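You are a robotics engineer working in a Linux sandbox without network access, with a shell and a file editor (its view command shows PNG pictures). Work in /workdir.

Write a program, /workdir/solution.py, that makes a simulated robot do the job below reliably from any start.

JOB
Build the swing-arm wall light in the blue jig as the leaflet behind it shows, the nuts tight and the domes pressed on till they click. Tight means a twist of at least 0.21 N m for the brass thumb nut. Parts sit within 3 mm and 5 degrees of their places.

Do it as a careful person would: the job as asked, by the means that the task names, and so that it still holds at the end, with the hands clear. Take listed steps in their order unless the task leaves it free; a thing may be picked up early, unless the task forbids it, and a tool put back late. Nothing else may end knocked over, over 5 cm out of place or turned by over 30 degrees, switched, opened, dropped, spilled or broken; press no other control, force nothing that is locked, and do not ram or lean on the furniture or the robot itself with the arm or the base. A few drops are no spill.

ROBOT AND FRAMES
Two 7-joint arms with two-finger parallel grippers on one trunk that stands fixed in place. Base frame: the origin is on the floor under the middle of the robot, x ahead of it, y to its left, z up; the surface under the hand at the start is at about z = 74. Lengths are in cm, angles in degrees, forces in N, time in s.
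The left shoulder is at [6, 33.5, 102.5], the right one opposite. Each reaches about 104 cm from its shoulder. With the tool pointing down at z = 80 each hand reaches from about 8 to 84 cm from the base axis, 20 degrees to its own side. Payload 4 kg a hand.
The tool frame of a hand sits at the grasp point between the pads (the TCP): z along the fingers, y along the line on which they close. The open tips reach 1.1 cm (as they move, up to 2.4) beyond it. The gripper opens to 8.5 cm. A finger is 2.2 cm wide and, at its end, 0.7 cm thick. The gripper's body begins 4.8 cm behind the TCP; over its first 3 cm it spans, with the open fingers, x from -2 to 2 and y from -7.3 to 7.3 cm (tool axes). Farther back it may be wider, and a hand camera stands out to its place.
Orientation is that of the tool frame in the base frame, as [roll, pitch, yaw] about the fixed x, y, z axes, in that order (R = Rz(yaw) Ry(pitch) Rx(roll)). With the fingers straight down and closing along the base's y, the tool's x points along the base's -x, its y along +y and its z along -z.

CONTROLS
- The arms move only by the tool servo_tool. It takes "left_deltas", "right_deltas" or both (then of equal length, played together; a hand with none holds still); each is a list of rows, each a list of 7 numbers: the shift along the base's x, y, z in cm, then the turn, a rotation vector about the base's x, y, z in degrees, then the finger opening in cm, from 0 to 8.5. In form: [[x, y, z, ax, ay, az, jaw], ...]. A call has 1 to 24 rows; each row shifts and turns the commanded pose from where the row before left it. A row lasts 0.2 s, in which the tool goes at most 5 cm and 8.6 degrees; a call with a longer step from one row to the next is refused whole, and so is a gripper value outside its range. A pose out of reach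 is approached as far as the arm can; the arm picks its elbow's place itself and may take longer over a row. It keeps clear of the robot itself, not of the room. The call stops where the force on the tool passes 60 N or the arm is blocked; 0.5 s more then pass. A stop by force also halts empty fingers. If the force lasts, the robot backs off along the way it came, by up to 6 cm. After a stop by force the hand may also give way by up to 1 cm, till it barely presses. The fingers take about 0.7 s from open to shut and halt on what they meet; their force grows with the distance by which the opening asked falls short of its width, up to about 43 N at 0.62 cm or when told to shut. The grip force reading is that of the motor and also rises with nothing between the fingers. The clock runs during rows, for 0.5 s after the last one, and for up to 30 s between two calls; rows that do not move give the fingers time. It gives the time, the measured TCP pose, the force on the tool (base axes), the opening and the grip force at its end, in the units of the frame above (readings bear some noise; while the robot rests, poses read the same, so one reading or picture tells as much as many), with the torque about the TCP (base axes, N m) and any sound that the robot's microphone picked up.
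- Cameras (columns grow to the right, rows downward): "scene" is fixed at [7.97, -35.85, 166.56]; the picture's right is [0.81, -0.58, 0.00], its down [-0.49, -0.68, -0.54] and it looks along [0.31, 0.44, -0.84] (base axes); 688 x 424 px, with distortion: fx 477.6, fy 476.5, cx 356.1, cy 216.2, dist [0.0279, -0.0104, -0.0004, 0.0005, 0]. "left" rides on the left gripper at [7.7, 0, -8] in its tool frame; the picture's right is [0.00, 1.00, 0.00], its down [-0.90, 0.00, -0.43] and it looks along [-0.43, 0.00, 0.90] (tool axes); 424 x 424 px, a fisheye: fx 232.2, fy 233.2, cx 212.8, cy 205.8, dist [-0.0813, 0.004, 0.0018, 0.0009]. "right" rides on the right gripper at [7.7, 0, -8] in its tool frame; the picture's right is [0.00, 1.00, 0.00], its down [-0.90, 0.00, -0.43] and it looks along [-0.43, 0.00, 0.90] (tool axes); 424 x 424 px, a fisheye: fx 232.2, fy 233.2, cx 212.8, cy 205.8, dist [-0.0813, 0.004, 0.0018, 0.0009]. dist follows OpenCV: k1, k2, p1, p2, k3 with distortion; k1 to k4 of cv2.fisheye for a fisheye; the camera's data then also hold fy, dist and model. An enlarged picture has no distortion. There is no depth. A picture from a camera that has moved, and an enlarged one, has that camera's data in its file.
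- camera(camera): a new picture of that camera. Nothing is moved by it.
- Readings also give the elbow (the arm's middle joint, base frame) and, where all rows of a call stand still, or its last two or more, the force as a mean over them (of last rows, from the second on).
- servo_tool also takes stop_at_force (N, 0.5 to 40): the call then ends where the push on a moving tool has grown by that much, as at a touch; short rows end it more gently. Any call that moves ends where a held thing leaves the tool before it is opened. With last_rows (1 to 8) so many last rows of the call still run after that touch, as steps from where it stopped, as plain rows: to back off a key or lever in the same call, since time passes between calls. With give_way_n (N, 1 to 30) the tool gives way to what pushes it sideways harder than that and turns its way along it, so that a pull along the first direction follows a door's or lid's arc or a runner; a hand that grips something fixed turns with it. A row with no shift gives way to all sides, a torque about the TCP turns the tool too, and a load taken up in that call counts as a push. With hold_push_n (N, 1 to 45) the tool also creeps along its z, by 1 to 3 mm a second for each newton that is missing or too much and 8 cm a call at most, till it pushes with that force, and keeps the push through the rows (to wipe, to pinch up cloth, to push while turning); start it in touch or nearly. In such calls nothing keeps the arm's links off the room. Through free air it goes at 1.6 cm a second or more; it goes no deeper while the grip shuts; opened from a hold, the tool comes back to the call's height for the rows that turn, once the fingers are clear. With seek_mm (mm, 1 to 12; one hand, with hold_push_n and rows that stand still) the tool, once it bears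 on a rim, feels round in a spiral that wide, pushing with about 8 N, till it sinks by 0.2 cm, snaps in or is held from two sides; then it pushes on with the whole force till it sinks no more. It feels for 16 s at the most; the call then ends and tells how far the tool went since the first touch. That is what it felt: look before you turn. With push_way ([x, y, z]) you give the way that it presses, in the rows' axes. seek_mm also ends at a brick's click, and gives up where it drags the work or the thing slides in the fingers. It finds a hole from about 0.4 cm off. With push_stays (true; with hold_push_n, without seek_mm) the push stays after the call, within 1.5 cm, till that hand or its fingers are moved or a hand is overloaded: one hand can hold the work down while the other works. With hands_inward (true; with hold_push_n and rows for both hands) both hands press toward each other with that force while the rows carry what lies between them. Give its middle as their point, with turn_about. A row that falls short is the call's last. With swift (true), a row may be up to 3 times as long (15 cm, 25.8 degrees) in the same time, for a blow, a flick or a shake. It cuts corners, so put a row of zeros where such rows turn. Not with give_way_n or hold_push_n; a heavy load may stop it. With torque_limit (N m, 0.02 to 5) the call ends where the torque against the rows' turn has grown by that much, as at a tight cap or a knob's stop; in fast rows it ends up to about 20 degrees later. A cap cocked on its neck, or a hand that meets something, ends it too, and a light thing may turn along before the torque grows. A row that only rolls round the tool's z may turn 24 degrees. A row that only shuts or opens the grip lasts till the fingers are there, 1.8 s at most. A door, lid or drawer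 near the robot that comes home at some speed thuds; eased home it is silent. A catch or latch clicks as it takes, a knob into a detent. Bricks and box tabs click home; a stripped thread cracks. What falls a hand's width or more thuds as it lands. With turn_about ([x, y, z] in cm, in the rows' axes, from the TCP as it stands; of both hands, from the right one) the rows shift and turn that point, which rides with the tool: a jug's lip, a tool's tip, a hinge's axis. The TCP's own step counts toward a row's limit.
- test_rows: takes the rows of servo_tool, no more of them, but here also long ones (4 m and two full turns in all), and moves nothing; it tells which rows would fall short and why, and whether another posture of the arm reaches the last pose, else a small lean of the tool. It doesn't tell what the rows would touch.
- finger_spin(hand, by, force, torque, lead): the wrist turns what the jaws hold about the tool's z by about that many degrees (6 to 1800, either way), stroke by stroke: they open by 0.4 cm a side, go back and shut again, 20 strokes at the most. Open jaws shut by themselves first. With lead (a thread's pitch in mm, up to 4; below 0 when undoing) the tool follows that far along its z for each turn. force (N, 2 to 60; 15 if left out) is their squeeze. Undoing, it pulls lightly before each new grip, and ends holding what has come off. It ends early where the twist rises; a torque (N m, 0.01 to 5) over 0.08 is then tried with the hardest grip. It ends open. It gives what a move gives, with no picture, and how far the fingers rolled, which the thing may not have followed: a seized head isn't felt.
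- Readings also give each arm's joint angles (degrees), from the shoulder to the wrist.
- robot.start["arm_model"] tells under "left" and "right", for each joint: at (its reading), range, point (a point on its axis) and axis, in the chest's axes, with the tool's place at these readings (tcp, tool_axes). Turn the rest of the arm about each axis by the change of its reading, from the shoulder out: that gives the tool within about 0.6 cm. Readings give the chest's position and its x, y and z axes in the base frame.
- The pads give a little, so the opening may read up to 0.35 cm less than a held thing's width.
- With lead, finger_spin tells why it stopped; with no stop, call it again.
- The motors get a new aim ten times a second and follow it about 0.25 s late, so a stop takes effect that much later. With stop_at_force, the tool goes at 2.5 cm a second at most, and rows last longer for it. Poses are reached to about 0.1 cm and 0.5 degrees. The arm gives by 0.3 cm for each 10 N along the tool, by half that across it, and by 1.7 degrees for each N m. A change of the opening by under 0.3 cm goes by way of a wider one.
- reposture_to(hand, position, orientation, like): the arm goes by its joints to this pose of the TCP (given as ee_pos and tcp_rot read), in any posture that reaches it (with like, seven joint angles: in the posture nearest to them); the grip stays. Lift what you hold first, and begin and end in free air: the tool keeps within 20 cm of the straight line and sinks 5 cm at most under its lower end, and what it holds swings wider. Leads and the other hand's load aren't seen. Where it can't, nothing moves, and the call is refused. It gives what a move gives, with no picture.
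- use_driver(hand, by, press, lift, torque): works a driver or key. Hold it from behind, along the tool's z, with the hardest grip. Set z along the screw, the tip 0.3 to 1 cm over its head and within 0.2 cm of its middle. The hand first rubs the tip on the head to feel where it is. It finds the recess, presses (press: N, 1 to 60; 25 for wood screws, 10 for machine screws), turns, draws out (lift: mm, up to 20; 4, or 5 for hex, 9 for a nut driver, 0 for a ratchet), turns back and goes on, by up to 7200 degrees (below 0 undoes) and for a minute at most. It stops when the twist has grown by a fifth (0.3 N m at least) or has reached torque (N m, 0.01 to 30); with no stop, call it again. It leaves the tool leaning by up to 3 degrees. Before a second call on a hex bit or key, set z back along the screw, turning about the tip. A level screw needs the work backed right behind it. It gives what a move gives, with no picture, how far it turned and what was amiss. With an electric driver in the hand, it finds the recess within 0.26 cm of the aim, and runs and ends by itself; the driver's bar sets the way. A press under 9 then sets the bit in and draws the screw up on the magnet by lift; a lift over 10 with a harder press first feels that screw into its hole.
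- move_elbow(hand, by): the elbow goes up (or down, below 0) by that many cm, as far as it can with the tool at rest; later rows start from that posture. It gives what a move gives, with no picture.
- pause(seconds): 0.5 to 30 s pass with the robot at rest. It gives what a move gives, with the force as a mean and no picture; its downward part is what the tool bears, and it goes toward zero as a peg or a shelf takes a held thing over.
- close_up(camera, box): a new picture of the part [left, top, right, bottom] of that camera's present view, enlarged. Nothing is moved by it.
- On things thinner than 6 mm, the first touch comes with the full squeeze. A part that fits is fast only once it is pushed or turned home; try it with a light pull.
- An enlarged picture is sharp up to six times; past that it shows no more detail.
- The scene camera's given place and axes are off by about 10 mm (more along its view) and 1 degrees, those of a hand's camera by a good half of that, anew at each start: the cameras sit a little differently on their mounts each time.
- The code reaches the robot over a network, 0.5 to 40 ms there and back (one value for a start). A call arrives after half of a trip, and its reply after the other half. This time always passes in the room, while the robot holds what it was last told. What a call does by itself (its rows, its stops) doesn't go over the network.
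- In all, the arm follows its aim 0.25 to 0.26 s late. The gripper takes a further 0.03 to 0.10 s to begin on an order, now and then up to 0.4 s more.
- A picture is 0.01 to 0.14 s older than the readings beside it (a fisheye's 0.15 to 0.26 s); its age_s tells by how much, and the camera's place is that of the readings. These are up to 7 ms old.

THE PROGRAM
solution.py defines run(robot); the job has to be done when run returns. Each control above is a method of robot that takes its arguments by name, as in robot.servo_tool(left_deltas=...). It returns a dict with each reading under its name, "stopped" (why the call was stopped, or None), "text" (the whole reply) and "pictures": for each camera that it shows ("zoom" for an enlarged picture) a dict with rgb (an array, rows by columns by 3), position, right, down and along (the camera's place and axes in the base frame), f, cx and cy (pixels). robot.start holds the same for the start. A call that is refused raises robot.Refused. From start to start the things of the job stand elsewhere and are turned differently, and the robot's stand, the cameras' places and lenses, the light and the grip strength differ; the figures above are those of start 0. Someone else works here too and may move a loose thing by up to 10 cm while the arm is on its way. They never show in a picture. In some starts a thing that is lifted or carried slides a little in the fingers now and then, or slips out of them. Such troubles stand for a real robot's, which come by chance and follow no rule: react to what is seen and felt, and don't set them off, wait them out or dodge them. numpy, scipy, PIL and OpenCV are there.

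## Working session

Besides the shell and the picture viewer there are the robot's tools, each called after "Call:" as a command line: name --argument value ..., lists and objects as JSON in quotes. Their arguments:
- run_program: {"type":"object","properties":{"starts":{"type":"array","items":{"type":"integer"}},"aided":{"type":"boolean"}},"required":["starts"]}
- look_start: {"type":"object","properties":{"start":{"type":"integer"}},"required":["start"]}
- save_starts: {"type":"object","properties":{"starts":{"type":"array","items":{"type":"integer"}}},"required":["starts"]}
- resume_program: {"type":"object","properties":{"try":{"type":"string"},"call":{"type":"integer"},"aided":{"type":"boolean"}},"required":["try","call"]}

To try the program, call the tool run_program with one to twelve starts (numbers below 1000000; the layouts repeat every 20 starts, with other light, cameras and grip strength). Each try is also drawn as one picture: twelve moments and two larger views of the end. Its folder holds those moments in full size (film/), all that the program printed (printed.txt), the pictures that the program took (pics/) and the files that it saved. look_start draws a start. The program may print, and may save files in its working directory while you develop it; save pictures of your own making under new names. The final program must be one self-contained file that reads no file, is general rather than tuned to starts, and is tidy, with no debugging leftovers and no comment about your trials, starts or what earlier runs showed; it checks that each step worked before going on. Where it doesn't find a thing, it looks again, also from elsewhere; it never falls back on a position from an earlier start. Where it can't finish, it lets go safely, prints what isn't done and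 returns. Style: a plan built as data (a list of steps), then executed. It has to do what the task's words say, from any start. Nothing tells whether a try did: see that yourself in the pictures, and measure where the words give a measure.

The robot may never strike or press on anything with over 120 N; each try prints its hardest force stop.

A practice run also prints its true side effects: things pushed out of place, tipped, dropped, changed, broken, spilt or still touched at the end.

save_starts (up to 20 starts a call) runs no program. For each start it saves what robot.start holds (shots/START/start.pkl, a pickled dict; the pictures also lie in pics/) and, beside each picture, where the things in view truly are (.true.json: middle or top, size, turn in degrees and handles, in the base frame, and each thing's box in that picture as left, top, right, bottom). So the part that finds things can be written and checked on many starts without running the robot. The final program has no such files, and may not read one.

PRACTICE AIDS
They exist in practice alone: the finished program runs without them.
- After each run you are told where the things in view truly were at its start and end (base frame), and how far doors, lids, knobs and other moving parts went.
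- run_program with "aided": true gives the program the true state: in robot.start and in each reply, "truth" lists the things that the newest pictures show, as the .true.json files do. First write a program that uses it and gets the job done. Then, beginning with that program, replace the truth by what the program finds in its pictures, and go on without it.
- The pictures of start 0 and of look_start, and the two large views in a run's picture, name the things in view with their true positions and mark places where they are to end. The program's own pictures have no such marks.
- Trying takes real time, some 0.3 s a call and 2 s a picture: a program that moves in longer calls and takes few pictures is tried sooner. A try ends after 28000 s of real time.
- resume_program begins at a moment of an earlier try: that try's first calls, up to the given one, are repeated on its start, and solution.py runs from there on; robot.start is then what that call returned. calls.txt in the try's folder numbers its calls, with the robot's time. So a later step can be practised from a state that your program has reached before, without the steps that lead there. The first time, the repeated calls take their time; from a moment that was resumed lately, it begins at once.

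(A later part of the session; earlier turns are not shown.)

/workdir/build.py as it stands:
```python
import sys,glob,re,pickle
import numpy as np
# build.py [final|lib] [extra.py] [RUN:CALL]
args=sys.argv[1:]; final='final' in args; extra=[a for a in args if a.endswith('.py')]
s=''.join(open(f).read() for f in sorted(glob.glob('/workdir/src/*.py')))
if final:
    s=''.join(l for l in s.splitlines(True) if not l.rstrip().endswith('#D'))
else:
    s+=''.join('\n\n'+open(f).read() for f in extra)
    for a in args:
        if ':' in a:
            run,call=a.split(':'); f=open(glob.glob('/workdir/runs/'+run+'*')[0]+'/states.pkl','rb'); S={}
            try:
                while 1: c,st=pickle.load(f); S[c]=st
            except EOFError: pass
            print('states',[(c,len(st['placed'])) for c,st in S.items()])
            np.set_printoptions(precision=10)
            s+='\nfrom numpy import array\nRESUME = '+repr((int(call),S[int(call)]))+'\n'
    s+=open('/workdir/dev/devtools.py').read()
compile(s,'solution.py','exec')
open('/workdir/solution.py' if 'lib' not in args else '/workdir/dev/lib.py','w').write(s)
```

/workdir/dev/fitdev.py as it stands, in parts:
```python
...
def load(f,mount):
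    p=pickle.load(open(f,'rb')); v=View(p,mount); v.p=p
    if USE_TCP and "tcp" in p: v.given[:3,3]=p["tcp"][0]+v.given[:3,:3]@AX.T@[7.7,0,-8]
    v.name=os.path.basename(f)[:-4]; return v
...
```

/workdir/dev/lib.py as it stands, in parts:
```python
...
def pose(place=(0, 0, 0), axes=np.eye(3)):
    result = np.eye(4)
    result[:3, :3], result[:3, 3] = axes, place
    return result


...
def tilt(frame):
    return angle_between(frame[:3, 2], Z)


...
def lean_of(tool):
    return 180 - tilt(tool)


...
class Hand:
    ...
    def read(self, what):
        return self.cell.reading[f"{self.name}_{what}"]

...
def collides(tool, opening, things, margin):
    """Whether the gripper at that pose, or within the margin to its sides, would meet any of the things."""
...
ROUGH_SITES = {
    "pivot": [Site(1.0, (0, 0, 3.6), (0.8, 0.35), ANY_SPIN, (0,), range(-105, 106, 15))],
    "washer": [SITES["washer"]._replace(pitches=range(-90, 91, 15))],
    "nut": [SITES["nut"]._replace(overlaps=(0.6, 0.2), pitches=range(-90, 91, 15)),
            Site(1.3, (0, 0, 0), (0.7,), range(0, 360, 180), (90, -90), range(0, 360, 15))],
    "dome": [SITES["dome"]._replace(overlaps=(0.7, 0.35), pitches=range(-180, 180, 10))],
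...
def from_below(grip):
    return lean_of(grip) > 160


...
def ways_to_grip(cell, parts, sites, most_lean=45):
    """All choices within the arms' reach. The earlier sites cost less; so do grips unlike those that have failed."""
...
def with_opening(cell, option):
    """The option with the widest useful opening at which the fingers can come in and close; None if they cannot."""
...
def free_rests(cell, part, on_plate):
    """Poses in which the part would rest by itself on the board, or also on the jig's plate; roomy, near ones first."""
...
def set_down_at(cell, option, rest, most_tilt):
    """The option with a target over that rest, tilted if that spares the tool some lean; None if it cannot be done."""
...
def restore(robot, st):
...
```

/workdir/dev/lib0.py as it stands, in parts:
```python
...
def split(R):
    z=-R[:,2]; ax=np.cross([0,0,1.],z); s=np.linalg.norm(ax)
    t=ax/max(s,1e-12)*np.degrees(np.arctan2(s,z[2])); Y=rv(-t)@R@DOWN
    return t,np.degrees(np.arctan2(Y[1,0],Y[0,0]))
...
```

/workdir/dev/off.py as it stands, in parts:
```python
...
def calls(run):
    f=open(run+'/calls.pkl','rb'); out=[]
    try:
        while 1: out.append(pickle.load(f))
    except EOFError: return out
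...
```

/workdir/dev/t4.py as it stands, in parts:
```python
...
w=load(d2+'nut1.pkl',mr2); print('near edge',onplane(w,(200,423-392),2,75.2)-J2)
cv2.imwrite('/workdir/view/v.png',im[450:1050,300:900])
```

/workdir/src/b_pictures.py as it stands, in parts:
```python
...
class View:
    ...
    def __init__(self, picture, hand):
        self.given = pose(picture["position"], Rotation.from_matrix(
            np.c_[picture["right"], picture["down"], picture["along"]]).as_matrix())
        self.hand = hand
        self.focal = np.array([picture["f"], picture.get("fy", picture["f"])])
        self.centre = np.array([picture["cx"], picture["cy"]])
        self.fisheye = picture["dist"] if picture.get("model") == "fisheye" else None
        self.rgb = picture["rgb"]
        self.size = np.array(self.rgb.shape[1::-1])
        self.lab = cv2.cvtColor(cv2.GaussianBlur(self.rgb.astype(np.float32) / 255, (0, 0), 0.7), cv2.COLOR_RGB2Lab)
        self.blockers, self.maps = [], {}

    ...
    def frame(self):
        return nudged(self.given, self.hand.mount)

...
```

Call:
run_program --starts '[100,101,102,103,104,105,106,107,108,109]' --aided false

```text
start 100: the program ran to its end; ended at 1338 s after 918 calls; force stops 0; side effects: none; picture: runs/027_start100/film.png
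truly, at the start (base frame, cm): short twin-rod arm middle [50.3, 36.0, 76.1], turned -180.0 degrees; short twin-rod arm middle [50.3, -17.0, 76.1], turned -180.0 degrees; black wall bracket middle [57.5, 49.5, 76.5], turned 150.0 degrees; black lamp head middle [47.5, -28.5, 77.0], turned 143.0 degrees; flat-sided brass pivot middle [43.4, 42.3, 78.3], turned -7.0 degrees; red friction washer middle [37.0, 28.0, 76.6], turned -90.0 degrees; flat-sided brass pivot middle [43.7, 20.7, 78.3], turned -90.0 degrees; red friction washer middle [37.0, 20.7, 76.6], turned -90.0 degrees; flat-sided brass pivot middle [43.7, 13.4, 78.3], turned -90.0 degrees; red friction washer middle [37.0, 13.4, 76.6], turned -90.0 degrees; brass thumb nut middle [34.9, 7.1, 75.8], turned 77.0 degrees; brass dome middle [43.5, 5.6, 76.3], turned -90.0 degrees; brass thumb nut middle [36.7, -1.7, 75.8], turned -90.0 degrees; brass dome middle [43.5, -1.7, 76.3], turned -90.0 degrees; brass thumb nut middle [36.7, -9.0, 75.8], turned -90.0 degrees; brass dome middle [43.5, -9.0, 76.3], turned -90.0 degrees
truly, at the end (base frame, cm): short twin-rod arm middle [55.6, 17.9, 79.4], turned 115.0 degrees; short twin-rod arm middle [55.6, 1.2, 81.6], turned -115.0 degrees; black wall bracket middle [54.7, 26.7, 81.6], turned -91.0 degrees; black lamp head middle [56.3, -7.6, 79.4], turned -89.0 degrees; flat-sided brass pivot middle [59.5, 9.5, 81.0], turned -93.0 degrees; red friction washer middle [51.5, 26.7, 80.5], turned -94.0 degrees; flat-sided brass pivot middle [51.5, 26.8, 81.0], turned -93.0 degrees; red friction washer middle [59.5, 9.5, 80.5], turned -92.0 degrees; flat-sided brass pivot middle [51.5, -7.7, 81.0], turned -92.0 degrees; red friction washer middle [51.4, -7.7,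 80.5], turned -89.0 degrees; brass thumb nut middle [51.5, 26.8, 83.1], turned 62.0 degrees; brass dome middle [51.5, 26.8, 83.8], turned -88.0 degrees; brass thumb nut middle [59.5, 9.5, 83.1], turned -105.0 degrees; brass dome middle [41.3, 8.7, 76.3], turned -78.0 degrees; brass thumb nut middle [51.5, -7.7, 83.1], turned -107.0 degrees; brass dome middle [51.5, -7.7, 83.8], turned -85.0 degrees
put on the dome (middle): the dome has slipped out of the fingers
put on the dome (middle): no dome is seen that can be gripped and brought to its place
put on the dome (middle): no dome is seen that can be gripped and brought to its place
put on the dome (middle): no dome is seen that can be gripped and brought to its place
put on the dome (middle): no dome is seen that can be gripped and brought to its place
put on the dome (middle): no dome is seen that can be gripped and brought to its place
put on the dome (middle): no dome is seen that can be gripped and brought to its place
not done: put on the dome (middle)
not done: press the dome (middle)

start 101: the program ran to its end; ended at 963 s after 642 calls; force stops 0; side effects: none; picture: runs/027_start101/film.png
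truly, at the start (base frame, cm): short twin-rod arm middle [40.3, 31.0, 76.1], turned -180.0 degrees; short twin-rod arm middle [40.3, -22.0, 76.1], turned -180.0 degrees; black wall bracket middle [46.9, 42.9, 76.7], turned -152.0 degrees; black lamp head middle [43.7, -34.0, 76.6], turned 135.0 degrees; flat-sided brass pivot middle [33.7, 23.0, 78.3], turned -90.0 degrees; red friction washer middle [27.0, 23.0, 76.6], turned -90.0 degrees; flat-sided brass pivot middle [33.7, 15.7, 78.3], turned -90.0 degrees; red friction washer middle [27.0, 15.7, 76.6], turned -90.0 degrees; flat-sided brass pivot middle [33.7, 8.4, 78.3], turned -90.0 degrees; red friction washer middle [27.0, 8.4, 76.6], turned -90.0 degrees; brass thumb nut middle [25.7, 2.5, 75.8], turned 14.0 degrees; brass dome middle [32.7, 1.6, 76.3], turned -169.0 degrees; brass thumb nut middle [26.7, -6.7, 75.8], turned -90.0 degrees; brass dome middle [33.5, -6.7, 76.3], turned -90.0 degrees; brass thumb nut middle [26.7, -14.0, 75.8], turned -90.0 degrees; brass dome middle [33.5, -14.0, 76.3], turned -90.0 degrees
truly, at the end (base frame, cm): short twin-rod arm middle [45.6, 13.0, 79.4], turned 115.0 degrees; short twin-rod arm middle [45.6, -3.7, 81.6], turned -115.0 degrees; black wall bracket middle [44.6, 21.8, 81.6], turned -91.0 degrees; black lamp head middle [46.3, -12.6, 79.4], turned -90.0 degrees; flat-sided brass pivot middle [41.4, 21.8, 81.0], turned -91.0 degrees; red friction washer middle [49.5, 4.6, 80.5], turned -90.0 degrees; flat-sided brass pivot middle [49.5, 4.6, 81.0], turned -93.0 degrees; red friction washer middle [41.4, 21.8, 80.5], turned -91.0 degrees; flat-sided brass pivot middle [41.5, -12.7, 81.0], turned -92.0 degrees; red friction washer middle [41.4,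 -12.6, 80.5], turned -89.0 degrees; brass thumb nut middle [41.4, 21.8, 83.1], turned 2.0 degrees; brass dome middle [41.4, 21.8, 83.8], turned -176.0 degrees; brass thumb nut middle [41.5, -12.7, 83.1], turned -110.0 degrees; brass dome middle [49.5, 4.6, 83.8], turned -94.0 degrees; brass thumb nut middle [49.5, 4.6, 83.1], turned -108.0 degrees; brass dome middle [41.5, -12.7, 83.8], turned -82.0 degrees

start 102: the program ran to its end; ended at 1032 s after 704 calls; force stops 0; side effects: none; picture: runs/027_start102/film.png
truly, at the start (base frame, cm): short twin-rod arm middle [40.3, 26.0, 76.1], turned -180.0 degrees; short twin-rod arm middle [40.3, -27.0, 76.1], turned -180.0 degrees; black wall bracket middle [37.2, 38.8, 76.5], turned -55.0 degrees; black lamp head middle [34.0, -38.2, 77.1], turned -96.0 degrees; flat-sided brass pivot middle [33.7, 18.0, 78.3], turned -90.0 degrees; red friction washer middle [27.0, 18.0, 76.6], turned -90.0 degrees; flat-sided brass pivot middle [33.7, 10.7, 78.3], turned -90.0 degrees; red friction washer middle [27.0, 10.7, 76.6], turned -90.0 degrees; flat-sided brass pivot middle [33.7, 3.4, 78.3], turned -90.0 degrees; red friction washer middle [27.0, 3.4, 76.6], turned -90.0 degrees; brass thumb nut middle [26.7, -4.4, 75.8], turned -90.0 degrees; brass dome middle [33.5, -4.4, 76.3], turned -90.0 degrees; brass thumb nut middle [26.7, -11.7, 75.8], turned -90.0 degrees; brass dome middle [33.5, -11.7, 76.3], turned -90.0 degrees; brass thumb nut middle [26.7, -19.0, 75.8], turned -90.0 degrees; brass dome middle [33.5, -19.0, 76.3], turned -90.0 degrees
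truly, at the end (base frame, cm): short twin-rod arm middle [45.5, 7.8, 79.4], turned 115.0 degrees; short twin-rod arm middle [45.6, -8.8, 81.6], turned -115.0 degrees; black wall bracket middle [44.7, 16.7, 81.6], turned -91.0 degrees; black lamp head middle [46.3, -17.6, 79.4], turned -89.0 degrees; flat-sided brass pivot middle [41.5, 16.6, 81.0], turned -92.0 degrees; red friction washer middle [49.4, -0.5, 80.5], turned -90.0 degrees; flat-sided brass pivot middle [49.5, -0.5, 81.0], turned -93.0 degrees; red friction washer middle [41.5, 16.7, 80.5], turned -93.0 degrees; flat-sided brass pivot middle [41.5, -17.8, 81.0], turned -93.0 degrees; red friction washer middle [41.5, -17.7, 80.5], turned -89.0 degrees; brass thumb nut middle [41.5, 16.6, 83.1], turned -115.0 degrees; brass dome middle [41.5, 16.6, 83.8], turned -88.0 degrees; brass thumb nut middle [41.5, -17.8, 83.1], turned -108.0 degrees; brass dome middle [49.5, -0.5, 83.8], turned -83.0 degrees; brass thumb nut middle [49.5, -0.5, 83.1], turned -107.0 degrees; brass dome middle [41.5, -17.8, 83.8], turned -91.0 degrees
put on the nut (left): the nut is not where it was

start 103: the program ran to its end; ended at 1054 s after 693 calls; force stops 0; side effects: none; picture: runs/027_start103/film.png
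truly, at the start (base frame, cm): short twin-rod arm middle [55.3, 21.0, 76.1], turned -180.0 degrees; short twin-rod arm middle [55.3, -32.0, 76.1], turned -180.0 degrees; black wall bracket middle [58.2, 33.2, 77.1], turned 72.0 degrees; black lamp head middle [58.0, -51.1, 76.4], turned -18.0 degrees; flat-sided brass pivot middle [39.2, 22.2, 78.3], turned -68.0 degrees; red friction washer middle [42.0, 13.0, 76.6], turned -90.0 degrees; flat-sided brass pivot middle [48.4, 34.1, 78.3], turned -92.0 degrees; red friction washer middle [42.0, 5.7, 76.6], turned -90.0 degrees; flat-sided brass pivot middle [48.7, -1.6, 78.3], turned -90.0 degrees; red friction washer middle [42.0, -1.6, 76.6], turned -90.0 degrees; brass thumb nut middle [40.0, -9.7, 75.8], turned 33.0 degrees; brass dome middle [48.5, -9.4, 76.3], turned -90.0 degrees; brass thumb nut middle [41.7, -16.7, 75.8], turned -90.0 degrees; brass dome middle [48.5, -16.7, 76.3], turned -90.0 degrees; brass thumb nut middle [41.7, -24.0, 75.8], turned -90.0 degrees; brass dome middle [48.5, -24.0, 76.3], turned -90.0 degrees
truly, at the end (base frame, cm): short twin-rod arm middle [60.5, 2.8, 79.4], turned 115.0 degrees; short twin-rod arm middle [60.5, -13.8, 81.6], turned -115.0 degrees; black wall bracket middle [59.6, 11.7, 81.6], turned -91.0 degrees; black lamp head middle [61.2, -22.7, 79.4], turned -90.0 degrees; flat-sided brass pivot middle [56.4, 11.6, 81.0], turned -93.0 degrees; red friction washer middle [56.4, 11.7, 80.5], turned -89.0 degrees; flat-sided brass pivot middle [64.4, -5.6, 81.0], turned -93.0 degrees; red friction washer middle [64.4, -5.5, 80.5], turned -92.0 degrees; flat-sided brass pivot middle [56.4, -22.7, 81.0], turned -92.0 degrees; red friction washer middle [56.4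, -22.7, 80.5], turned -90.0 degrees; brass thumb nut middle [56.4, 11.6, 83.1], turned 23.0 degrees; brass dome middle [56.4, 11.6, 83.8], turned -82.0 degrees; brass thumb nut middle [64.4, -5.6, 83.1], turned -109.0 degrees; brass dome middle [64.4, -5.6, 83.8], turned -86.0 degrees; brass thumb nut middle [56.4, -22.7, 83.1], turned -109.0 degrees; brass dome middle [56.4, -22.7, 83.8], turned -93.0 degrees
put on the nut (left): the nut is not where it was

start 104: the program ran to its end; ended at 1063 s after 651 calls; force stops 0; side effects: none; picture: runs/027_start104/film.png
truly, at the start (base frame, cm): short twin-rod arm middle [40.3, 26.0, 76.1], turned -180.0 degrees; short twin-rod arm middle [36.5, -27.3, 76.1], turned 178.0 degrees; black wall bracket middle [39.2, 37.9, 76.6], turned -169.0 degrees; black lamp head middle [43.4, -39.8, 76.7], turned -34.0 degrees; flat-sided brass pivot middle [21.7, 25.6, 77.8], turned -32.0 degrees; red friction washer middle [27.0, 18.0, 76.6], turned -90.0 degrees; flat-sided brass pivot middle [28.8, 35.5, 78.3], turned 155.0 degrees; red friction washer middle [27.0, 10.7, 76.6], turned -90.0 degrees; flat-sided brass pivot middle [33.7, 3.4, 78.3], turned -90.0 degrees; red friction washer middle [27.0, 3.4, 76.6], turned -90.0 degrees; brass thumb nut middle [26.7, -4.4, 75.8], turned -90.0 degrees; brass dome middle [33.5, -4.4, 76.3], turned -90.0 degrees; brass thumb nut middle [26.7, -10.1, 75.8], turned -67.0 degrees; brass dome middle [33.5, -11.7, 76.3], turned -90.0 degrees; brass thumb nut middle [27.6, -20.8, 75.8], turned -137.0 degrees; brass dome middle [33.5, -19.0, 76.3], turned -90.0 degrees
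truly, at the end (base frame, cm): short twin-rod arm middle [45.7, 7.9, 79.4], turned 115.0 degrees; short twin-rod arm middle [45.6, -8.8, 81.6], turned -115.0 degrees; black wall bracket middle [44.7, 16.7, 81.6], turned -91.0 degrees; black lamp head middle [46.3, -17.6, 79.4], turned -89.0 degrees; flat-sided brass pivot middle [49.5, -0.4, 81.0], turned -93.0 degrees; red friction washer middle [49.5, -0.4, 80.5], turned -91.0 degrees; flat-sided brass pivot middle [41.5, 16.8, 81.0], turned 87.0 degrees; red friction washer middle [41.5, 16.8, 80.5], turned 161.0 degrees; flat-sided brass pivot middle [41.5, -17.7, 81.0], turned -93.0 degrees; red friction washer middle [41.4, -17.6, 80.5], turned -89.0 degrees; brass thumb nut middle [41.5, 16.8, 83.1], turned -109.0 degrees; brass dome middle [41.5, 16.8, 83.8], turned -86.0 degrees; brass thumb nut middle [41.5, -17.7, 83.1], turned -84.0 degrees; brass dome middle [49.5, -0.4, 83.8], turned -88.0 degrees; brass thumb nut middle [49.5, -0.4, 83.1], turned -152.0 degrees; brass dome middle [41.5, -17.7, 83.8], turned -90.0 degrees

start 105: the program ran to its end; ended at 986 s after 648 calls; force stops 0; side effects: none; picture: runs/027_start105/film.png
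truly, at the start (base frame, cm): short twin-rod arm middle [50.3, 36.0, 76.1], turned 180.0 degrees; short twin-rod arm middle [50.3, -17.0, 76.1], turned 180.0 degrees; black wall bracket middle [48.3, 47.2, 77.5], turned -92.0 degrees; black lamp head middle [56.7, -29.9, 77.0], turned -156.0 degrees; flat-sided brass pivot middle [31.4, 35.0, 77.8], turned -31.0 degrees; red friction washer middle [37.0, 28.0, 76.6], turned -90.0 degrees; flat-sided brass pivot middle [43.7, 20.7, 78.3], turned -90.0 degrees; red friction washer middle [37.0, 20.7, 76.6], turned -90.0 degrees; flat-sided brass pivot middle [43.7, 13.4, 78.3], turned -90.0 degrees; red friction washer middle [37.0, 13.4, 76.6], turned -90.0 degrees; brass thumb nut middle [36.7, 5.6, 75.8], turned -90.0 degrees; brass dome middle [43.5, 5.6, 76.3], turned -90.0 degrees; brass thumb nut middle [36.7, -1.7, 75.8], turned -90.0 degrees; brass dome middle [43.5, -1.7, 76.3], turned -90.0 degrees; brass thumb nut middle [36.7, -9.0, 75.8], turned -90.0 degrees; brass dome middle [43.5, -9.0, 76.3], turned -90.0 degrees
truly, at the end (base frame, cm): short twin-rod arm middle [55.6, 17.9, 79.4], turned 115.0 degrees; short twin-rod arm middle [55.6, 1.3, 81.6], turned -115.0 degrees; black wall bracket middle [54.7, 26.7, 81.6], turned -91.0 degrees; black lamp head middle [56.3, -7.6, 79.4], turned -90.0 degrees; flat-sided brass pivot middle [59.5, 9.6, 81.0], turned -93.0 degrees; red friction washer middle [51.5, 26.7, 80.5], turned -93.0 degrees; flat-sided brass pivot middle [51.5, 26.8, 81.0], turned -93.0 degrees; red friction washer middle [59.5, 9.5, 80.5], turned -91.0 degrees; flat-sided brass pivot middle [51.5, -7.7, 81.0], turned -93.0 degrees; red friction washer middle [51.5, -7.6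, 80.5], turned -89.0 degrees; brass thumb nut middle [51.5, 26.8, 83.1], turned -108.0 degrees; brass dome middle [51.5, 26.8, 83.8], turned -90.0 degrees; brass thumb nut middle [59.5, 9.6, 83.1], turned -103.0 degrees; brass dome middle [59.5, 9.6, 83.8], turned -93.0 degrees; brass thumb nut middle [51.5, -7.7, 83.1], turned -111.0 degrees; brass dome middle [51.5, -7.7, 83.8], turned -94.0 degrees

start 106: the program ran to its end; ended at 981 s after 659 calls; force stops 0; side effects: none; picture: runs/027_start106/film.png
truly, at the start (base frame, cm): short twin-rod arm middle [45.3, 21.0, 76.1], turned -180.0 degrees; short twin-rod arm middle [45.3, -32.0, 76.1], turned -180.0 degrees; black wall bracket middle [44.8, 32.3, 77.1], turned 97.0 degrees; black lamp head middle [49.3, -45.4, 76.9], turned 171.0 degrees; flat-sided brass pivot middle [38.9, 14.1, 78.3], turned 77.0 degrees; red friction washer middle [32.0, 13.0, 76.6], turned -90.0 degrees; flat-sided brass pivot middle [26.2, -3.3, 77.1], turned -94.0 degrees; red friction washer middle [32.0, 5.7, 76.6], turned -90.0 degrees; flat-sided brass pivot middle [39.1, 5.3, 78.3], turned -5.0 degrees; red friction washer middle [32.0, -1.6, 76.6], turned -90.0 degrees; brass thumb nut middle [31.7, -9.4, 75.8], turned -90.0 degrees; brass dome middle [38.5, -9.4, 76.3], turned -90.0 degrees; brass thumb nut middle [31.7, -16.7, 75.8], turned -90.0 degrees; brass dome middle [38.5, -16.7, 76.3], turned -90.0 degrees; brass thumb nut middle [31.7, -24.0, 75.8], turned -90.0 degrees; brass dome middle [38.5, -24.0, 76.3], turned -90.0 degrees
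truly, at the end (base frame, cm): short twin-rod arm middle [50.6, 2.9, 79.4], turned 115.0 degrees; short twin-rod arm middle [50.6, -13.8, 81.6], turned -115.0 degrees; black wall bracket middle [49.7, 11.7, 81.6], turned -91.0 degrees; black lamp head middle [51.3, -22.6, 79.4], turned -90.0 degrees; flat-sided brass pivot middle [46.5, 11.7, 81.0], turned 88.0 degrees; red friction washer middle [46.5, 11.8, 80.5], turned -93.0 degrees; flat-sided brass pivot middle [46.5, -22.7, 81.0], turned -93.0 degrees; red friction washer middle [54.4, -5.5, 80.5], turned -90.0 degrees; flat-sided brass pivot middle [54.5, -5.5, 81.0], turned -93.0 degrees; red friction washer middle [46.4, -22.6, 80.5], turned -87.0 degrees; brass thumb nut middle [46.5, 11.7, 83.1], turned -104.0 degrees; brass dome middle [46.5, 11.7, 83.8], turned -86.0 degrees; brass thumb nut middle [46.5, -22.7, 83.1], turned -112.0 degrees; brass dome middle [46.5, -22.7, 83.8], turned -91.0 degrees; brass thumb nut middle [54.5, -5.5, 83.1], turned -106.0 degrees; brass dome middle [54.5, -5.5, 83.8], turned -92.0 degrees

start 107: the program ran to its end; ended at 1596 s after 1010 calls; force stops 0; side effects: none; picture: runs/027_start107/film.png
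truly, at the start (base frame, cm): short twin-rod arm middle [50.3, 31.0, 76.1], turned 180.0 degrees; short twin-rod arm middle [50.3, -22.0, 76.1], turned 180.0 degrees; black wall bracket middle [54.9, 46.7, 76.5], turned -136.0 degrees; black lamp head middle [60.7, -43.8, 76.0], turned -90.0 degrees; flat-sided brass pivot middle [44.0, 39.5, 78.3], turned 106.0 degrees; red friction washer middle [37.0, 23.0, 76.6], turned -90.0 degrees; flat-sided brass pivot middle [43.7, 15.7, 78.3], turned -90.0 degrees; red friction washer middle [37.0, 15.7, 76.6], turned -90.0 degrees; flat-sided brass pivot middle [43.7, 8.4, 78.3], turned -90.0 degrees; red friction washer middle [37.0, 8.4, 76.6], turned -90.0 degrees; brass thumb nut middle [36.7, 0.6, 75.8], turned -90.0 degrees; brass dome middle [43.5, 0.6, 76.3], turned -90.0 degrees; brass thumb nut middle [35.1, -5.6, 75.8], turned -124.0 degrees; brass dome middle [43.5, -6.7, 76.3], turned -90.0 degrees; brass thumb nut middle [36.7, -14.0, 75.8], turned -90.0 degrees; brass dome middle [43.5, -14.0, 76.3], turned -90.0 degrees
truly, at the end (base frame, cm): short twin-rod arm middle [55.5, 12.9, 79.4], turned 115.0 degrees; short twin-rod arm middle [55.5, -3.7, 81.6], turned -115.0 degrees; black wall bracket middle [54.6, 21.7, 81.6], turned -91.0 degrees; black lamp head middle [56.2, -12.6, 79.4], turned 90.0 degrees; flat-sided brass pivot middle [59.5, 4.6, 81.0], turned 88.0 degrees; red friction washer middle [51.5, 21.8, 80.5], turned -93.0 degrees; flat-sided brass pivot middle [51.5, 21.8, 81.0], turned -93.0 degrees; red friction washer middle [51.4, -12.6, 80.5], turned -90.0 degrees; flat-sided brass pivot middle [51.5, -12.7, 81.0], turned -93.0 degrees; red friction washer middle [59.4, 4.6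, 80.5], turned -6.0 degrees; brass thumb nut middle [51.5, 21.8, 83.1], turned -106.0 degrees; brass dome middle [51.5, 21.8, 83.8], turned -99.0 degrees; brass thumb nut middle [59.5, 4.6, 83.1], turned -139.0 degrees; brass dome middle [59.5, 4.6, 83.8], turned -87.0 degrees; brass thumb nut middle [51.5, -12.7, 83.1], turned -104.0 degrees; brass dome middle [51.5, -12.7, 83.8], turned -91.0 degrees
put on the washer (right): the washer has slipped out of the fingers
put on the washer (middle): no washer is seen that can be gripped and brought to its place
put on the washer (middle): no washer is seen that can be gripped and brought to its place
put on the washer (middle): no washer is seen that can be gripped and brought to its place
put on the nut (left): the nut is not where it was

start 108: the program ran to its end; ended at 1061 s after 672 calls; force stops 0; side effects: none; picture: runs/027_start108/film.png
truly, at the start (base frame, cm): short twin-rod arm middle [50.3, 31.0, 76.1], turned -180.0 degrees; short twin-rod arm middle [50.3, -22.0, 76.1], turned -180.0 degrees; black wall bracket middle [57.4, 44.8, 76.5], turned 142.0 degrees; black lamp head middle [58.3, -38.3, 76.4], turned 44.0 degrees; flat-sided brass pivot middle [33.7, 29.8, 78.3], turned -28.0 degrees; red friction washer middle [37.0, 23.0, 76.6], turned -90.0 degrees; flat-sided brass pivot middle [43.7, 15.7, 78.3], turned -90.0 degrees; red friction washer middle [37.0, 15.7, 76.6], turned -90.0 degrees; flat-sided brass pivot middle [43.7, 8.4, 78.3], turned -90.0 degrees; red friction washer middle [37.0, 8.4, 76.6], turned -90.0 degrees; brass thumb nut middle [36.7, 0.6, 75.8], turned -90.0 degrees; brass dome middle [43.5, 0.6, 76.3], turned -90.0 degrees; brass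 thumb nut middle [37.0, -4.9, 75.8], turned 8.0 degrees; brass dome middle [43.5, -6.7, 76.3], turned -90.0 degrees; brass thumb nut middle [36.7, -14.0, 75.8], turned -90.0 degrees; brass dome middle [43.5, -14.0, 76.3], turned -90.0 degrees
truly, at the end (base frame, cm): short twin-rod arm middle [55.5, 12.9, 79.4], turned 115.0 degrees; short twin-rod arm middle [55.5, -3.8, 81.6], turned -115.0 degrees; black wall bracket middle [54.6, 21.7, 81.6], turned -92.0 degrees; black lamp head middle [56.2, -12.6, 79.4], turned -90.0 degrees; flat-sided brass pivot middle [59.4, 4.6, 81.0], turned -92.0 degrees; red friction washer middle [51.4, 21.8, 80.5], turned -92.0 degrees; flat-sided brass pivot middle [51.4, 21.7, 81.0], turned -92.0 degrees; red friction washer middle [59.4, 4.6, 80.5], turned -89.0 degrees; flat-sided brass pivot middle [51.5, -12.7, 81.0], turned -92.0 degrees; red friction washer middle [51.4, -12.6, 80.5], turned -91.0 degrees; brass thumb nut middle [51.4, 21.7, 83.1], turned -106.0 degrees; brass dome middle [51.4, 21.7, 83.8], turned -98.0 degrees; brass thumb nut middle [59.4, 4.6, 83.1], turned -4.0 degrees; brass dome middle [59.4, 4.6, 83.8], turned -86.0 degrees; brass thumb nut middle [51.5, -12.7, 83.1], turned -104.0 degrees; brass dome middle [51.5, -12.7, 83.8], turned -93.0 degrees

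start 109: the program ran to its end; ended at 1005 s after 651 calls; force stops 0; side effects: none; picture: runs/027_start109/film.png
truly, at the start (base frame, cm): short twin-rod arm middle [40.3, 21.0, 76.1], turned -180.0 degrees; short twin-rod arm middle [40.3, -32.0, 76.1], turned -180.0 degrees; black wall bracket middle [39.1, 36.7, 76.5], turned 5.0 degrees; black lamp head middle [43.6, -48.7, 76.4], turned 47.0 degrees; flat-sided brass pivot middle [33.7, 13.0, 78.3], turned -90.0 degrees; red friction washer middle [27.0, 13.0, 76.6], turned -90.0 degrees; flat-sided brass pivot middle [33.7, 5.7, 78.3], turned -90.0 degrees; red friction washer middle [27.0, 5.7, 76.6], turned -90.0 degrees; flat-sided brass pivot middle [33.7, -1.6, 78.3], turned -90.0 degrees; red friction washer middle [27.0, -1.6, 76.6], turned -90.0 degrees; brass thumb nut middle [26.7, -9.4, 75.8], turned -90.0 degrees; brass dome middle [33.5, -9.4, 76.3], turned -90.0 degrees; brass thumb nut middle [26.7, -16.7, 75.8], turned -90.0 degrees; brass dome middle [33.5, -16.7, 76.3], turned -90.0 degrees; brass thumb nut middle [26.7, -24.0, 75.8], turned -90.0 degrees; brass dome middle [33.5, -24.0, 76.3], turned -90.0 degrees
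truly, at the end (base frame, cm): short twin-rod arm middle [45.6, 2.9, 79.4], turned 115.0 degrees; short twin-rod arm middle [45.5, -13.8, 81.6], turned -115.0 degrees; black wall bracket middle [44.7, 11.7, 81.6], turned -92.0 degrees; black lamp head middle [46.2, -22.6, 79.4], turned -90.0 degrees; flat-sided brass pivot middle [41.5, 11.8, 81.0], turned -93.0 degrees; red friction washer middle [49.4, -5.5, 80.5], turned -89.0 degrees; flat-sided brass pivot middle [49.5, -5.4, 81.0], turned -93.0 degrees; red friction washer middle [41.5, 11.8, 80.5], turned -90.0 degrees; flat-sided brass pivot middle [41.5, -22.7, 81.0], turned -92.0 degrees; red friction washer middle [41.5, -22.6, 80.5], turned -90.0 degrees; brass thumb nut middle [41.5, -22.7, 83.1], turned -107.0 degrees; brass dome middle [41.5, 11.8, 83.8], turned -92.0 degrees; brass thumb nut middle [41.5, 11.8, 83.1], turned -104.0 degrees; brass dome middle [41.5, -22.7, 83.8], turned -93.0 degrees; brass thumb nut middle [49.5, -5.4, 83.1], turned -104.0 degrees; brass dome middle [49.5, -5.4, 83.8], turned -85.0 degrees
```

View /workdir/runs/027_start100/film.png

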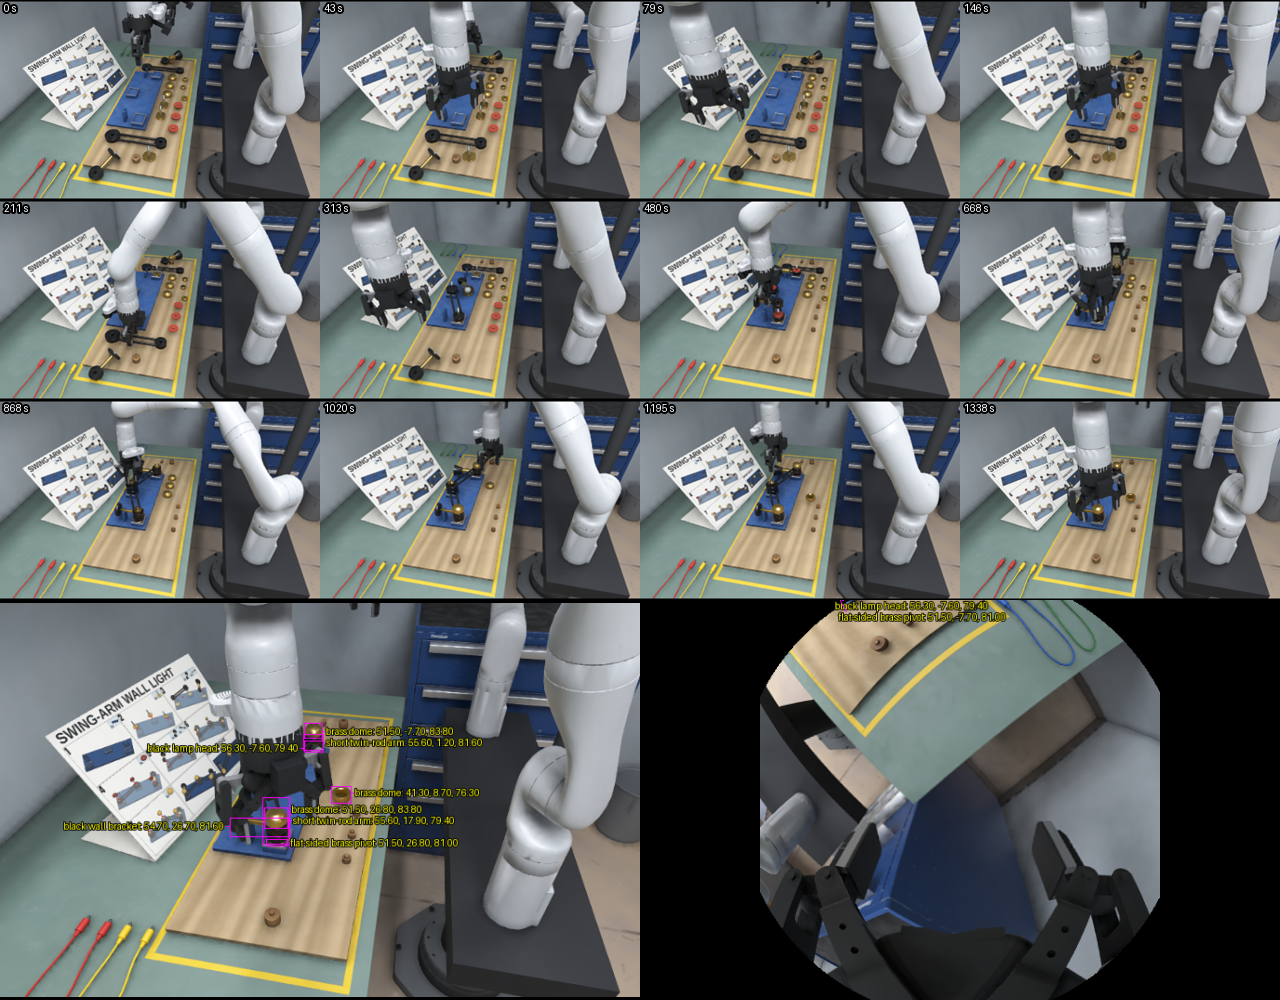

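```bash
cd /workdir; cp solution.py dev/fallback_027.py; ls runs/027_start100 runs/027_start100/film; ls runs/027_start100/pics | wc -l; ls runs/027_start100/pics | tail -12; tail -5 runs/027_start100/calls.txt | cut -c1-200
```

```text
runs/027_start100:
calls.txt
film
film.png
pics
printed.txt
solution.py

runs/027_start100/film:
00_0s.png
01_43s.png
02_79s.png
03_146s.png
04_211s.png
05_313s.png
06_480s.png
07_668s.png
08_868s.png
09_1020s.png
10_1195s.png
11_1338s.png
326
955_zoom.json
955_zoom.png
958_zoom.json
958_zoom.png
963_zoom.json
963_zoom.png
966_zoom.json
966_zoom.png
970_zoom.json
970_zoom.png
973_zoom.json
973_zoom.png
914 1329.1 s servo_tool
915 1330.1 s pause
916 1330.1 s close_up
917 1336.4 s test_rows
918 1338.3 s servo_tool
```

```bash
cd /workdir && cat > dev/pv.py <<'E'
# pv.py RUN x y z half-size first last : crops round a world point from the program's own pictures
import sys,glob,json,cv2,numpy as np
run=sys.argv[1]; P=np.array([float(x) for x in sys.argv[2:5]]); H=float(sys.argv[5]); a,b=int(sys.argv[6]),int(sys.argv[7])
ims=[]
for f in sorted(glob.glob('/workdir/runs/'+run+'/pics/*_zoom.json'),key=lambda f:int(f.split('/')[-1].split('_')[0])):
    n=int(f.split('/')[-1].split('_')[0])
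    if not a<=n<=b: continue
    d=json.load(open(f)); im=cv2.imread(f[:-5]+'.png')
    q=P-np.array(d['position']); z=q@d['along']; u=d['cx']+d['f']*(q@d['right'])/z; v=d['cy']+d['f']*(q@d['down'])/z
    if z<0 or not(0<u<im.shape[1] and 0<v<im.shape[0]): continue
    r=H*d['f']/z; M=np.array([[100/r,0,100-100*u/r],[0,100/r,100-100*v/r]]); c=cv2.warpAffine(im,M,(200,200),flags=cv2.INTER_CUBIC)
    cv2.putText(c,str(n),(3,14),0,.45,(0,0,255),1); ims.append(c)
ims=ims[:18]
while len(ims)%6: ims.append(ims[0]*0)
cv2.imwrite('/workdir/view/v.png',np.vstack([np.hstack(ims[i:i+6]) for i in range(0,len(ims),6)]))
E
grep -n -E "close_up" runs/027_start100/calls.txt | sed -n '60,100p' | tr '\n' ' ' | cut -c1-1500; python3 dev/pv.py 027_start100 41.3 8.7 76.3 6 660 760
```

```text
333:333 446.2 s close_up 340:340 456.4 s close_up 344:344 461.4 s close_up 347:347 463.7 s close_up 357:357 478.0 s close_up 370:370 492.5 s close_up 376:376 499.1 s close_up 379:379 501.4 s close_up 389:389 514.4 s close_up 401:401 528.7 s close_up 405:405 531.9 s close_up 408:408 534.1 s close_up 416:416 544.3 s close_up 426:426 553.7 s close_up 473:473 670.2 s close_up 479:479 677.1 s close_up 482:482 679.4 s close_up 491:491 691.0 s close_up 501:501 700.3 s close_up 547:547 807.0 s close_up 551:551 811.0 s close_up 554:554 813.2 s close_up 562:562 823.9 s close_up 575:575 835.9 s close_up 623:623 951.0 s close_up 629:629 957.9 s close_up 632:632 960.1 s close_up 640:640 970.0 s close_up 652:652 982.2 s close_up 658:658 990.6 s close_up 661:661 992.8 s close_up 670:670 1005.6 s close_up 681:681 1017.1 s close_up 685:685 1020.8 s close_up 688:688 1023.0 s close_up 699:699 1038.1 s close_up 702:702 1041.9 s close_up 705:705 1045.9 s close_up 708:708 1052.2 s close_up 711:711 1055.3 s close_up 714:714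 1058.4 s close_up 
```

View /workdir/view/v.png

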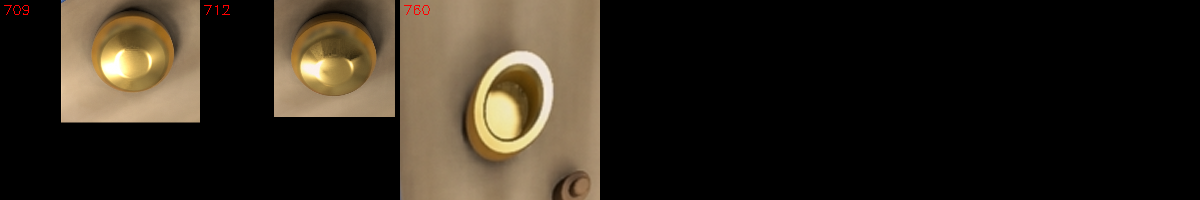

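```bash
cd /workdir && python3 build.py lib && ls /tmp/sv_* | head -20; cat dev/x_flip.py; grep -v -E "settled|track|gripped|stroke |pivot [0-9]|short:" runs/026_start0/log.txt | cut -c1-170 | tail -22
```

```text
/tmp/sv_007_start4
/tmp/sv_008_start10
/tmp/sv_008_start16
/tmp/sv_008_start5
/tmp/sv_008_start9
/tmp/sv_015_start0
/tmp/sv_015_start1
/tmp/sv_015_start2
/tmp/sv_015_start3
/tmp/sv_017_start16
/tmp/sv_017_start20
/tmp/sv_017_start21
/tmp/sv_017_start4
/tmp/sv_017_start5
/tmp/sv_017_start6
/tmp/sv_017_start9
def flip_test(cell, kind):
    parts = [p for p in cell.loose if p.kind == kind and tilt(p.frame) < 40]
    options = sorted(ways_to_grip(cell, parts, [SITES[kind]]), key=lambda o: o.cost)
    choice = next(filter(None, (with_opening(cell, o) for o in options)), None)
    if choice is None: return
    hand = choice.hand; cell.make_room_for(hand)
    if not close_in(cell, choice): return
    pick_up(cell, choice)
    about = pose(hand.site.point)
    hand.hold = hand.hold @ about @ pose(axes=turn(180 * X)) @ inverse(about)
    global look_at_load
    keep, look_at_load = look_at_load, lambda *a: None
    try:
        free_hand(cell, hand)
    finally:
        look_at_load = keep
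    for h in cell.hands: cell.park(h)

_work = work
def work(cell):
    p = np.array(cell.robot.start["left_ee_pos"])
    if any(norm(p - q) < 0.02 for q in FLIP_STARTS):
        for kind in ("dome",):
            try:
                flip_test(cell, kind)
            except Trouble as why:
                print(kind, why); dbg("TROUBLE", why)
                for h in cell.hands: free_hand(cell, h)
            cell.survey()
        dbg("FLIPPED")
    _work(cell)
FLIP_STARTS = [[48.52, 24.48, 104.9], [44.8, 10.39, 106.15]]
[984 1502s]    confirm 170 dome ('middle',) [-0.01  0.05  0.25] [-0.04 -0.04  0.  ] 0.097 0.861
[1010 1533s]    missing {} 194
[1010 1533s] survey dome 0.69 [ 37.4 -26.7  76.3] 180;
[1010 1533s]    vs truth:
[1015 1546s]    confirm 179 dome ('middle',) [-0.   -0.02  0.7 ] [ 0.05  0.   -0.  ] 0.110 0.757
[1018 1551s]    confirm 180 dome ('middle',) [ 0.06 -0.01  0.2 ] [0.01 0.06 0.  ] 0.105 0.813
[1021 1555s]    confirm 181 dome ('middle',) [-0.    0.04  0.25] [-0.03 -0.02  0.  ] 0.098 0.811
[1047 1584s]    missing {} 201
[1047 1584s] survey dome 0.68 [ 37.3 -26.7  76.3] 180;
[1047 1584s]    vs truth:
[1052 1598s]    confirm 190 dome ('middle',) [ 0.03 -0.04  0.28] [0.04 0.03 0.  ] 0.106 0.779
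[1055 1602s]    confirm 191 dome ('middle',) [ 0.03 -0.    0.3 ] [0.   0.03 0.  ] 0.086 0.843
[1058 1606s]    confirm 192 dome ('middle',) [0.   0.01 0.74] [-0.02  0.01  0.  ] 0.098 0.778
[1084 1635s]    missing {} 209
[1084 1635s] survey dome 0.67 [ 37.4 -26.7  76.3] 180;
[1084 1635s]    vs truth:
[1089 1649s]    confirm 201 dome ('middle',) [ 0.01 -0.01  0.8 ] [ 0.02  0.01 -0.  ] 0.105 0.848
[1092 1652s]    confirm 202 dome ('middle',) [0.02 0.01 0.3 ] [-0.01  0.03  0.  ] 0.077 0.818
[1095 1656s]    confirm 203 dome ('middle',) [0.   0.06 0.18] [-0.05 -0.01  0.  ] 0.104 0.872
[1121 1686s]    missing {} 218
[1121 1686s] survey dome 0.67 [ 37.3 -26.7  76.3] 180;
[1121 1686s]    vs truth:
```

```bash
cd /workdir && cat > dev/st.py <<'E'
exec(open('/workdir/dev/off.py').read())
def states(run):
    f=open('/workdir/runs/'+run+'/states.pkl','rb'); S=[]
    try:
        while 1: S.append(pickle.load(f))
    except EOFError: return S
def cell_at(run,index=-1):
    c,st=states(run)[index]; C=calls('/workdir/runs/'+run)
    start=dict(C[0]); start.update({k:v for k,v in C[c][2].items()}) if 'time' in C[c][2] else None
    return restore(types.SimpleNamespace(start=start),st)
E
cat > /tmp/a.py <<'E'
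exec(open('/workdir/dev/st.py').read())
cell=cell_at('026_start0'); part=cell.loose[0]; print(part.kind,part.middle,tilt(part.frame))
opts=ways_to_grip(cell,[part],ROUGH_SITES['dome'],most_lean=85); print(len(opts))
fb=[o for o in opts if from_below(o.grip)]; print(len(fb))
wo=[with_opening(cell,o) for o in fb]; print(sum(o is not None for o in wo))
print([collides(o.grip,o.site.width+.9,[(part.shape,pose())],0) for o in fb[:5]])
rests=free_rests(cell,part,False); print(len(rests))
free=[o for o in wo if o]
print([ (round(lean_of(o.grip)), set_down_at(cell,o,rests[0],180) is not None) for o in free[:40:3]])
print(sorted((lean_of(part.frame@o.grip) for o in free))[:14])
E
python3 /tmp/a.py
```

```text
dome [ 37.33 -26.7   76.31] 179.9997987271993
944
248
248
[False, False, False, False, False]
2220
[(180, False), (180, False), (180, False), (180, False), (180, False), (180, False), (180, False), (180, False), (170, True), (170, False), (170, False), (170, False), (170, True), (170, True)]
[np.float64(0.0002012728006945963), np.float64(0.0002012728006945963), np.float64(0.0002012728006945963), np.float64(0.0002012728006945963), np.float64(0.0002012728006945963), np.float64(0.0002012728006945963), np.float64(0.0002012728006945963), np.float64(0.0002012728006945963), np.float64(0.0002012728006945963), np.float64(0.0002012728006945963), np.float64(0.0002012728006945963), np.float64(0.0002012728006945963), np.float64(0.0002012728006945963), np.float64(0.0002012728006945963)]
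```

```bash
cd /workdir && cat > dev/ps.py <<'E'
# ps.py RUN first last cols size : sheet of the program's own pictures
import sys,glob,cv2,numpy as np
run=sys.argv[1]; a,b,cols,S=map(int,sys.argv[2:6]); ims=[]
for f in sorted(glob.glob('/workdir/runs/'+run+'/pics/*.png'),key=lambda f:int(f.split('/')[-1].split('_')[0])):
    n=int(f.split('/')[-1].split('_')[0])
    if a<=n<=b and 'scene' not in f:
        c=cv2.resize(cv2.imread(f),(S,S),interpolation=cv2.INTER_AREA); cv2.putText(c,str(n),(3,14),0,.45,(0,0,255),1); ims.append(c)
while len(ims)%cols: ims.append(ims[0]*0)
cv2.imwrite('/workdir/view/v.png',np.vstack([np.hstack(ims[i:i+cols]) for i in range(0,len(ims),cols)]))
E
ls runs/027_start107/pics/*.png | sed 's/.*\///;s/_zoom.png//' | sort -n | tr '\n' ' '; python3 dev/ps.py 027_start107 255 470 8 190
```

```text
000_left.png 000_right.png 000_scene.png 006 010 013 017 021 027 031 034 038 042 047 050 054 057 063 067 070 074 081 085 093 105 111 115 124 138 142 146 155 167 171 174 183 195 202 205 215 229 233 236 248 251 255 258 263 267 270 273 276 281 285 288 291 295 298 301 304 307 310 316 319 322 325 328 331 338 341 351 362 368 371 380 395 400 403 406 409 415 418 421 424 427 432 435 438 442 445 449 452 455 458 461 466 469 472 475 479 482 488 491 494 497 502 505 508 512 515 520 523 526 529 533 536 539 542 545 548 553 556 559 562 565 569 574 577 581 584 589 592 595 598 601 606 609 612 615 622 625 634 645 651 654 665 677 683 686 696 709 713 716 724 734 786 792 795 800 804 807 810 813 816 819 822 827 830 833 836 842 845 854 864 913 918 921 929 939 986 993 996 1003 1014 1020 1023 1030 1043 1047 1050 1057 1068 
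```

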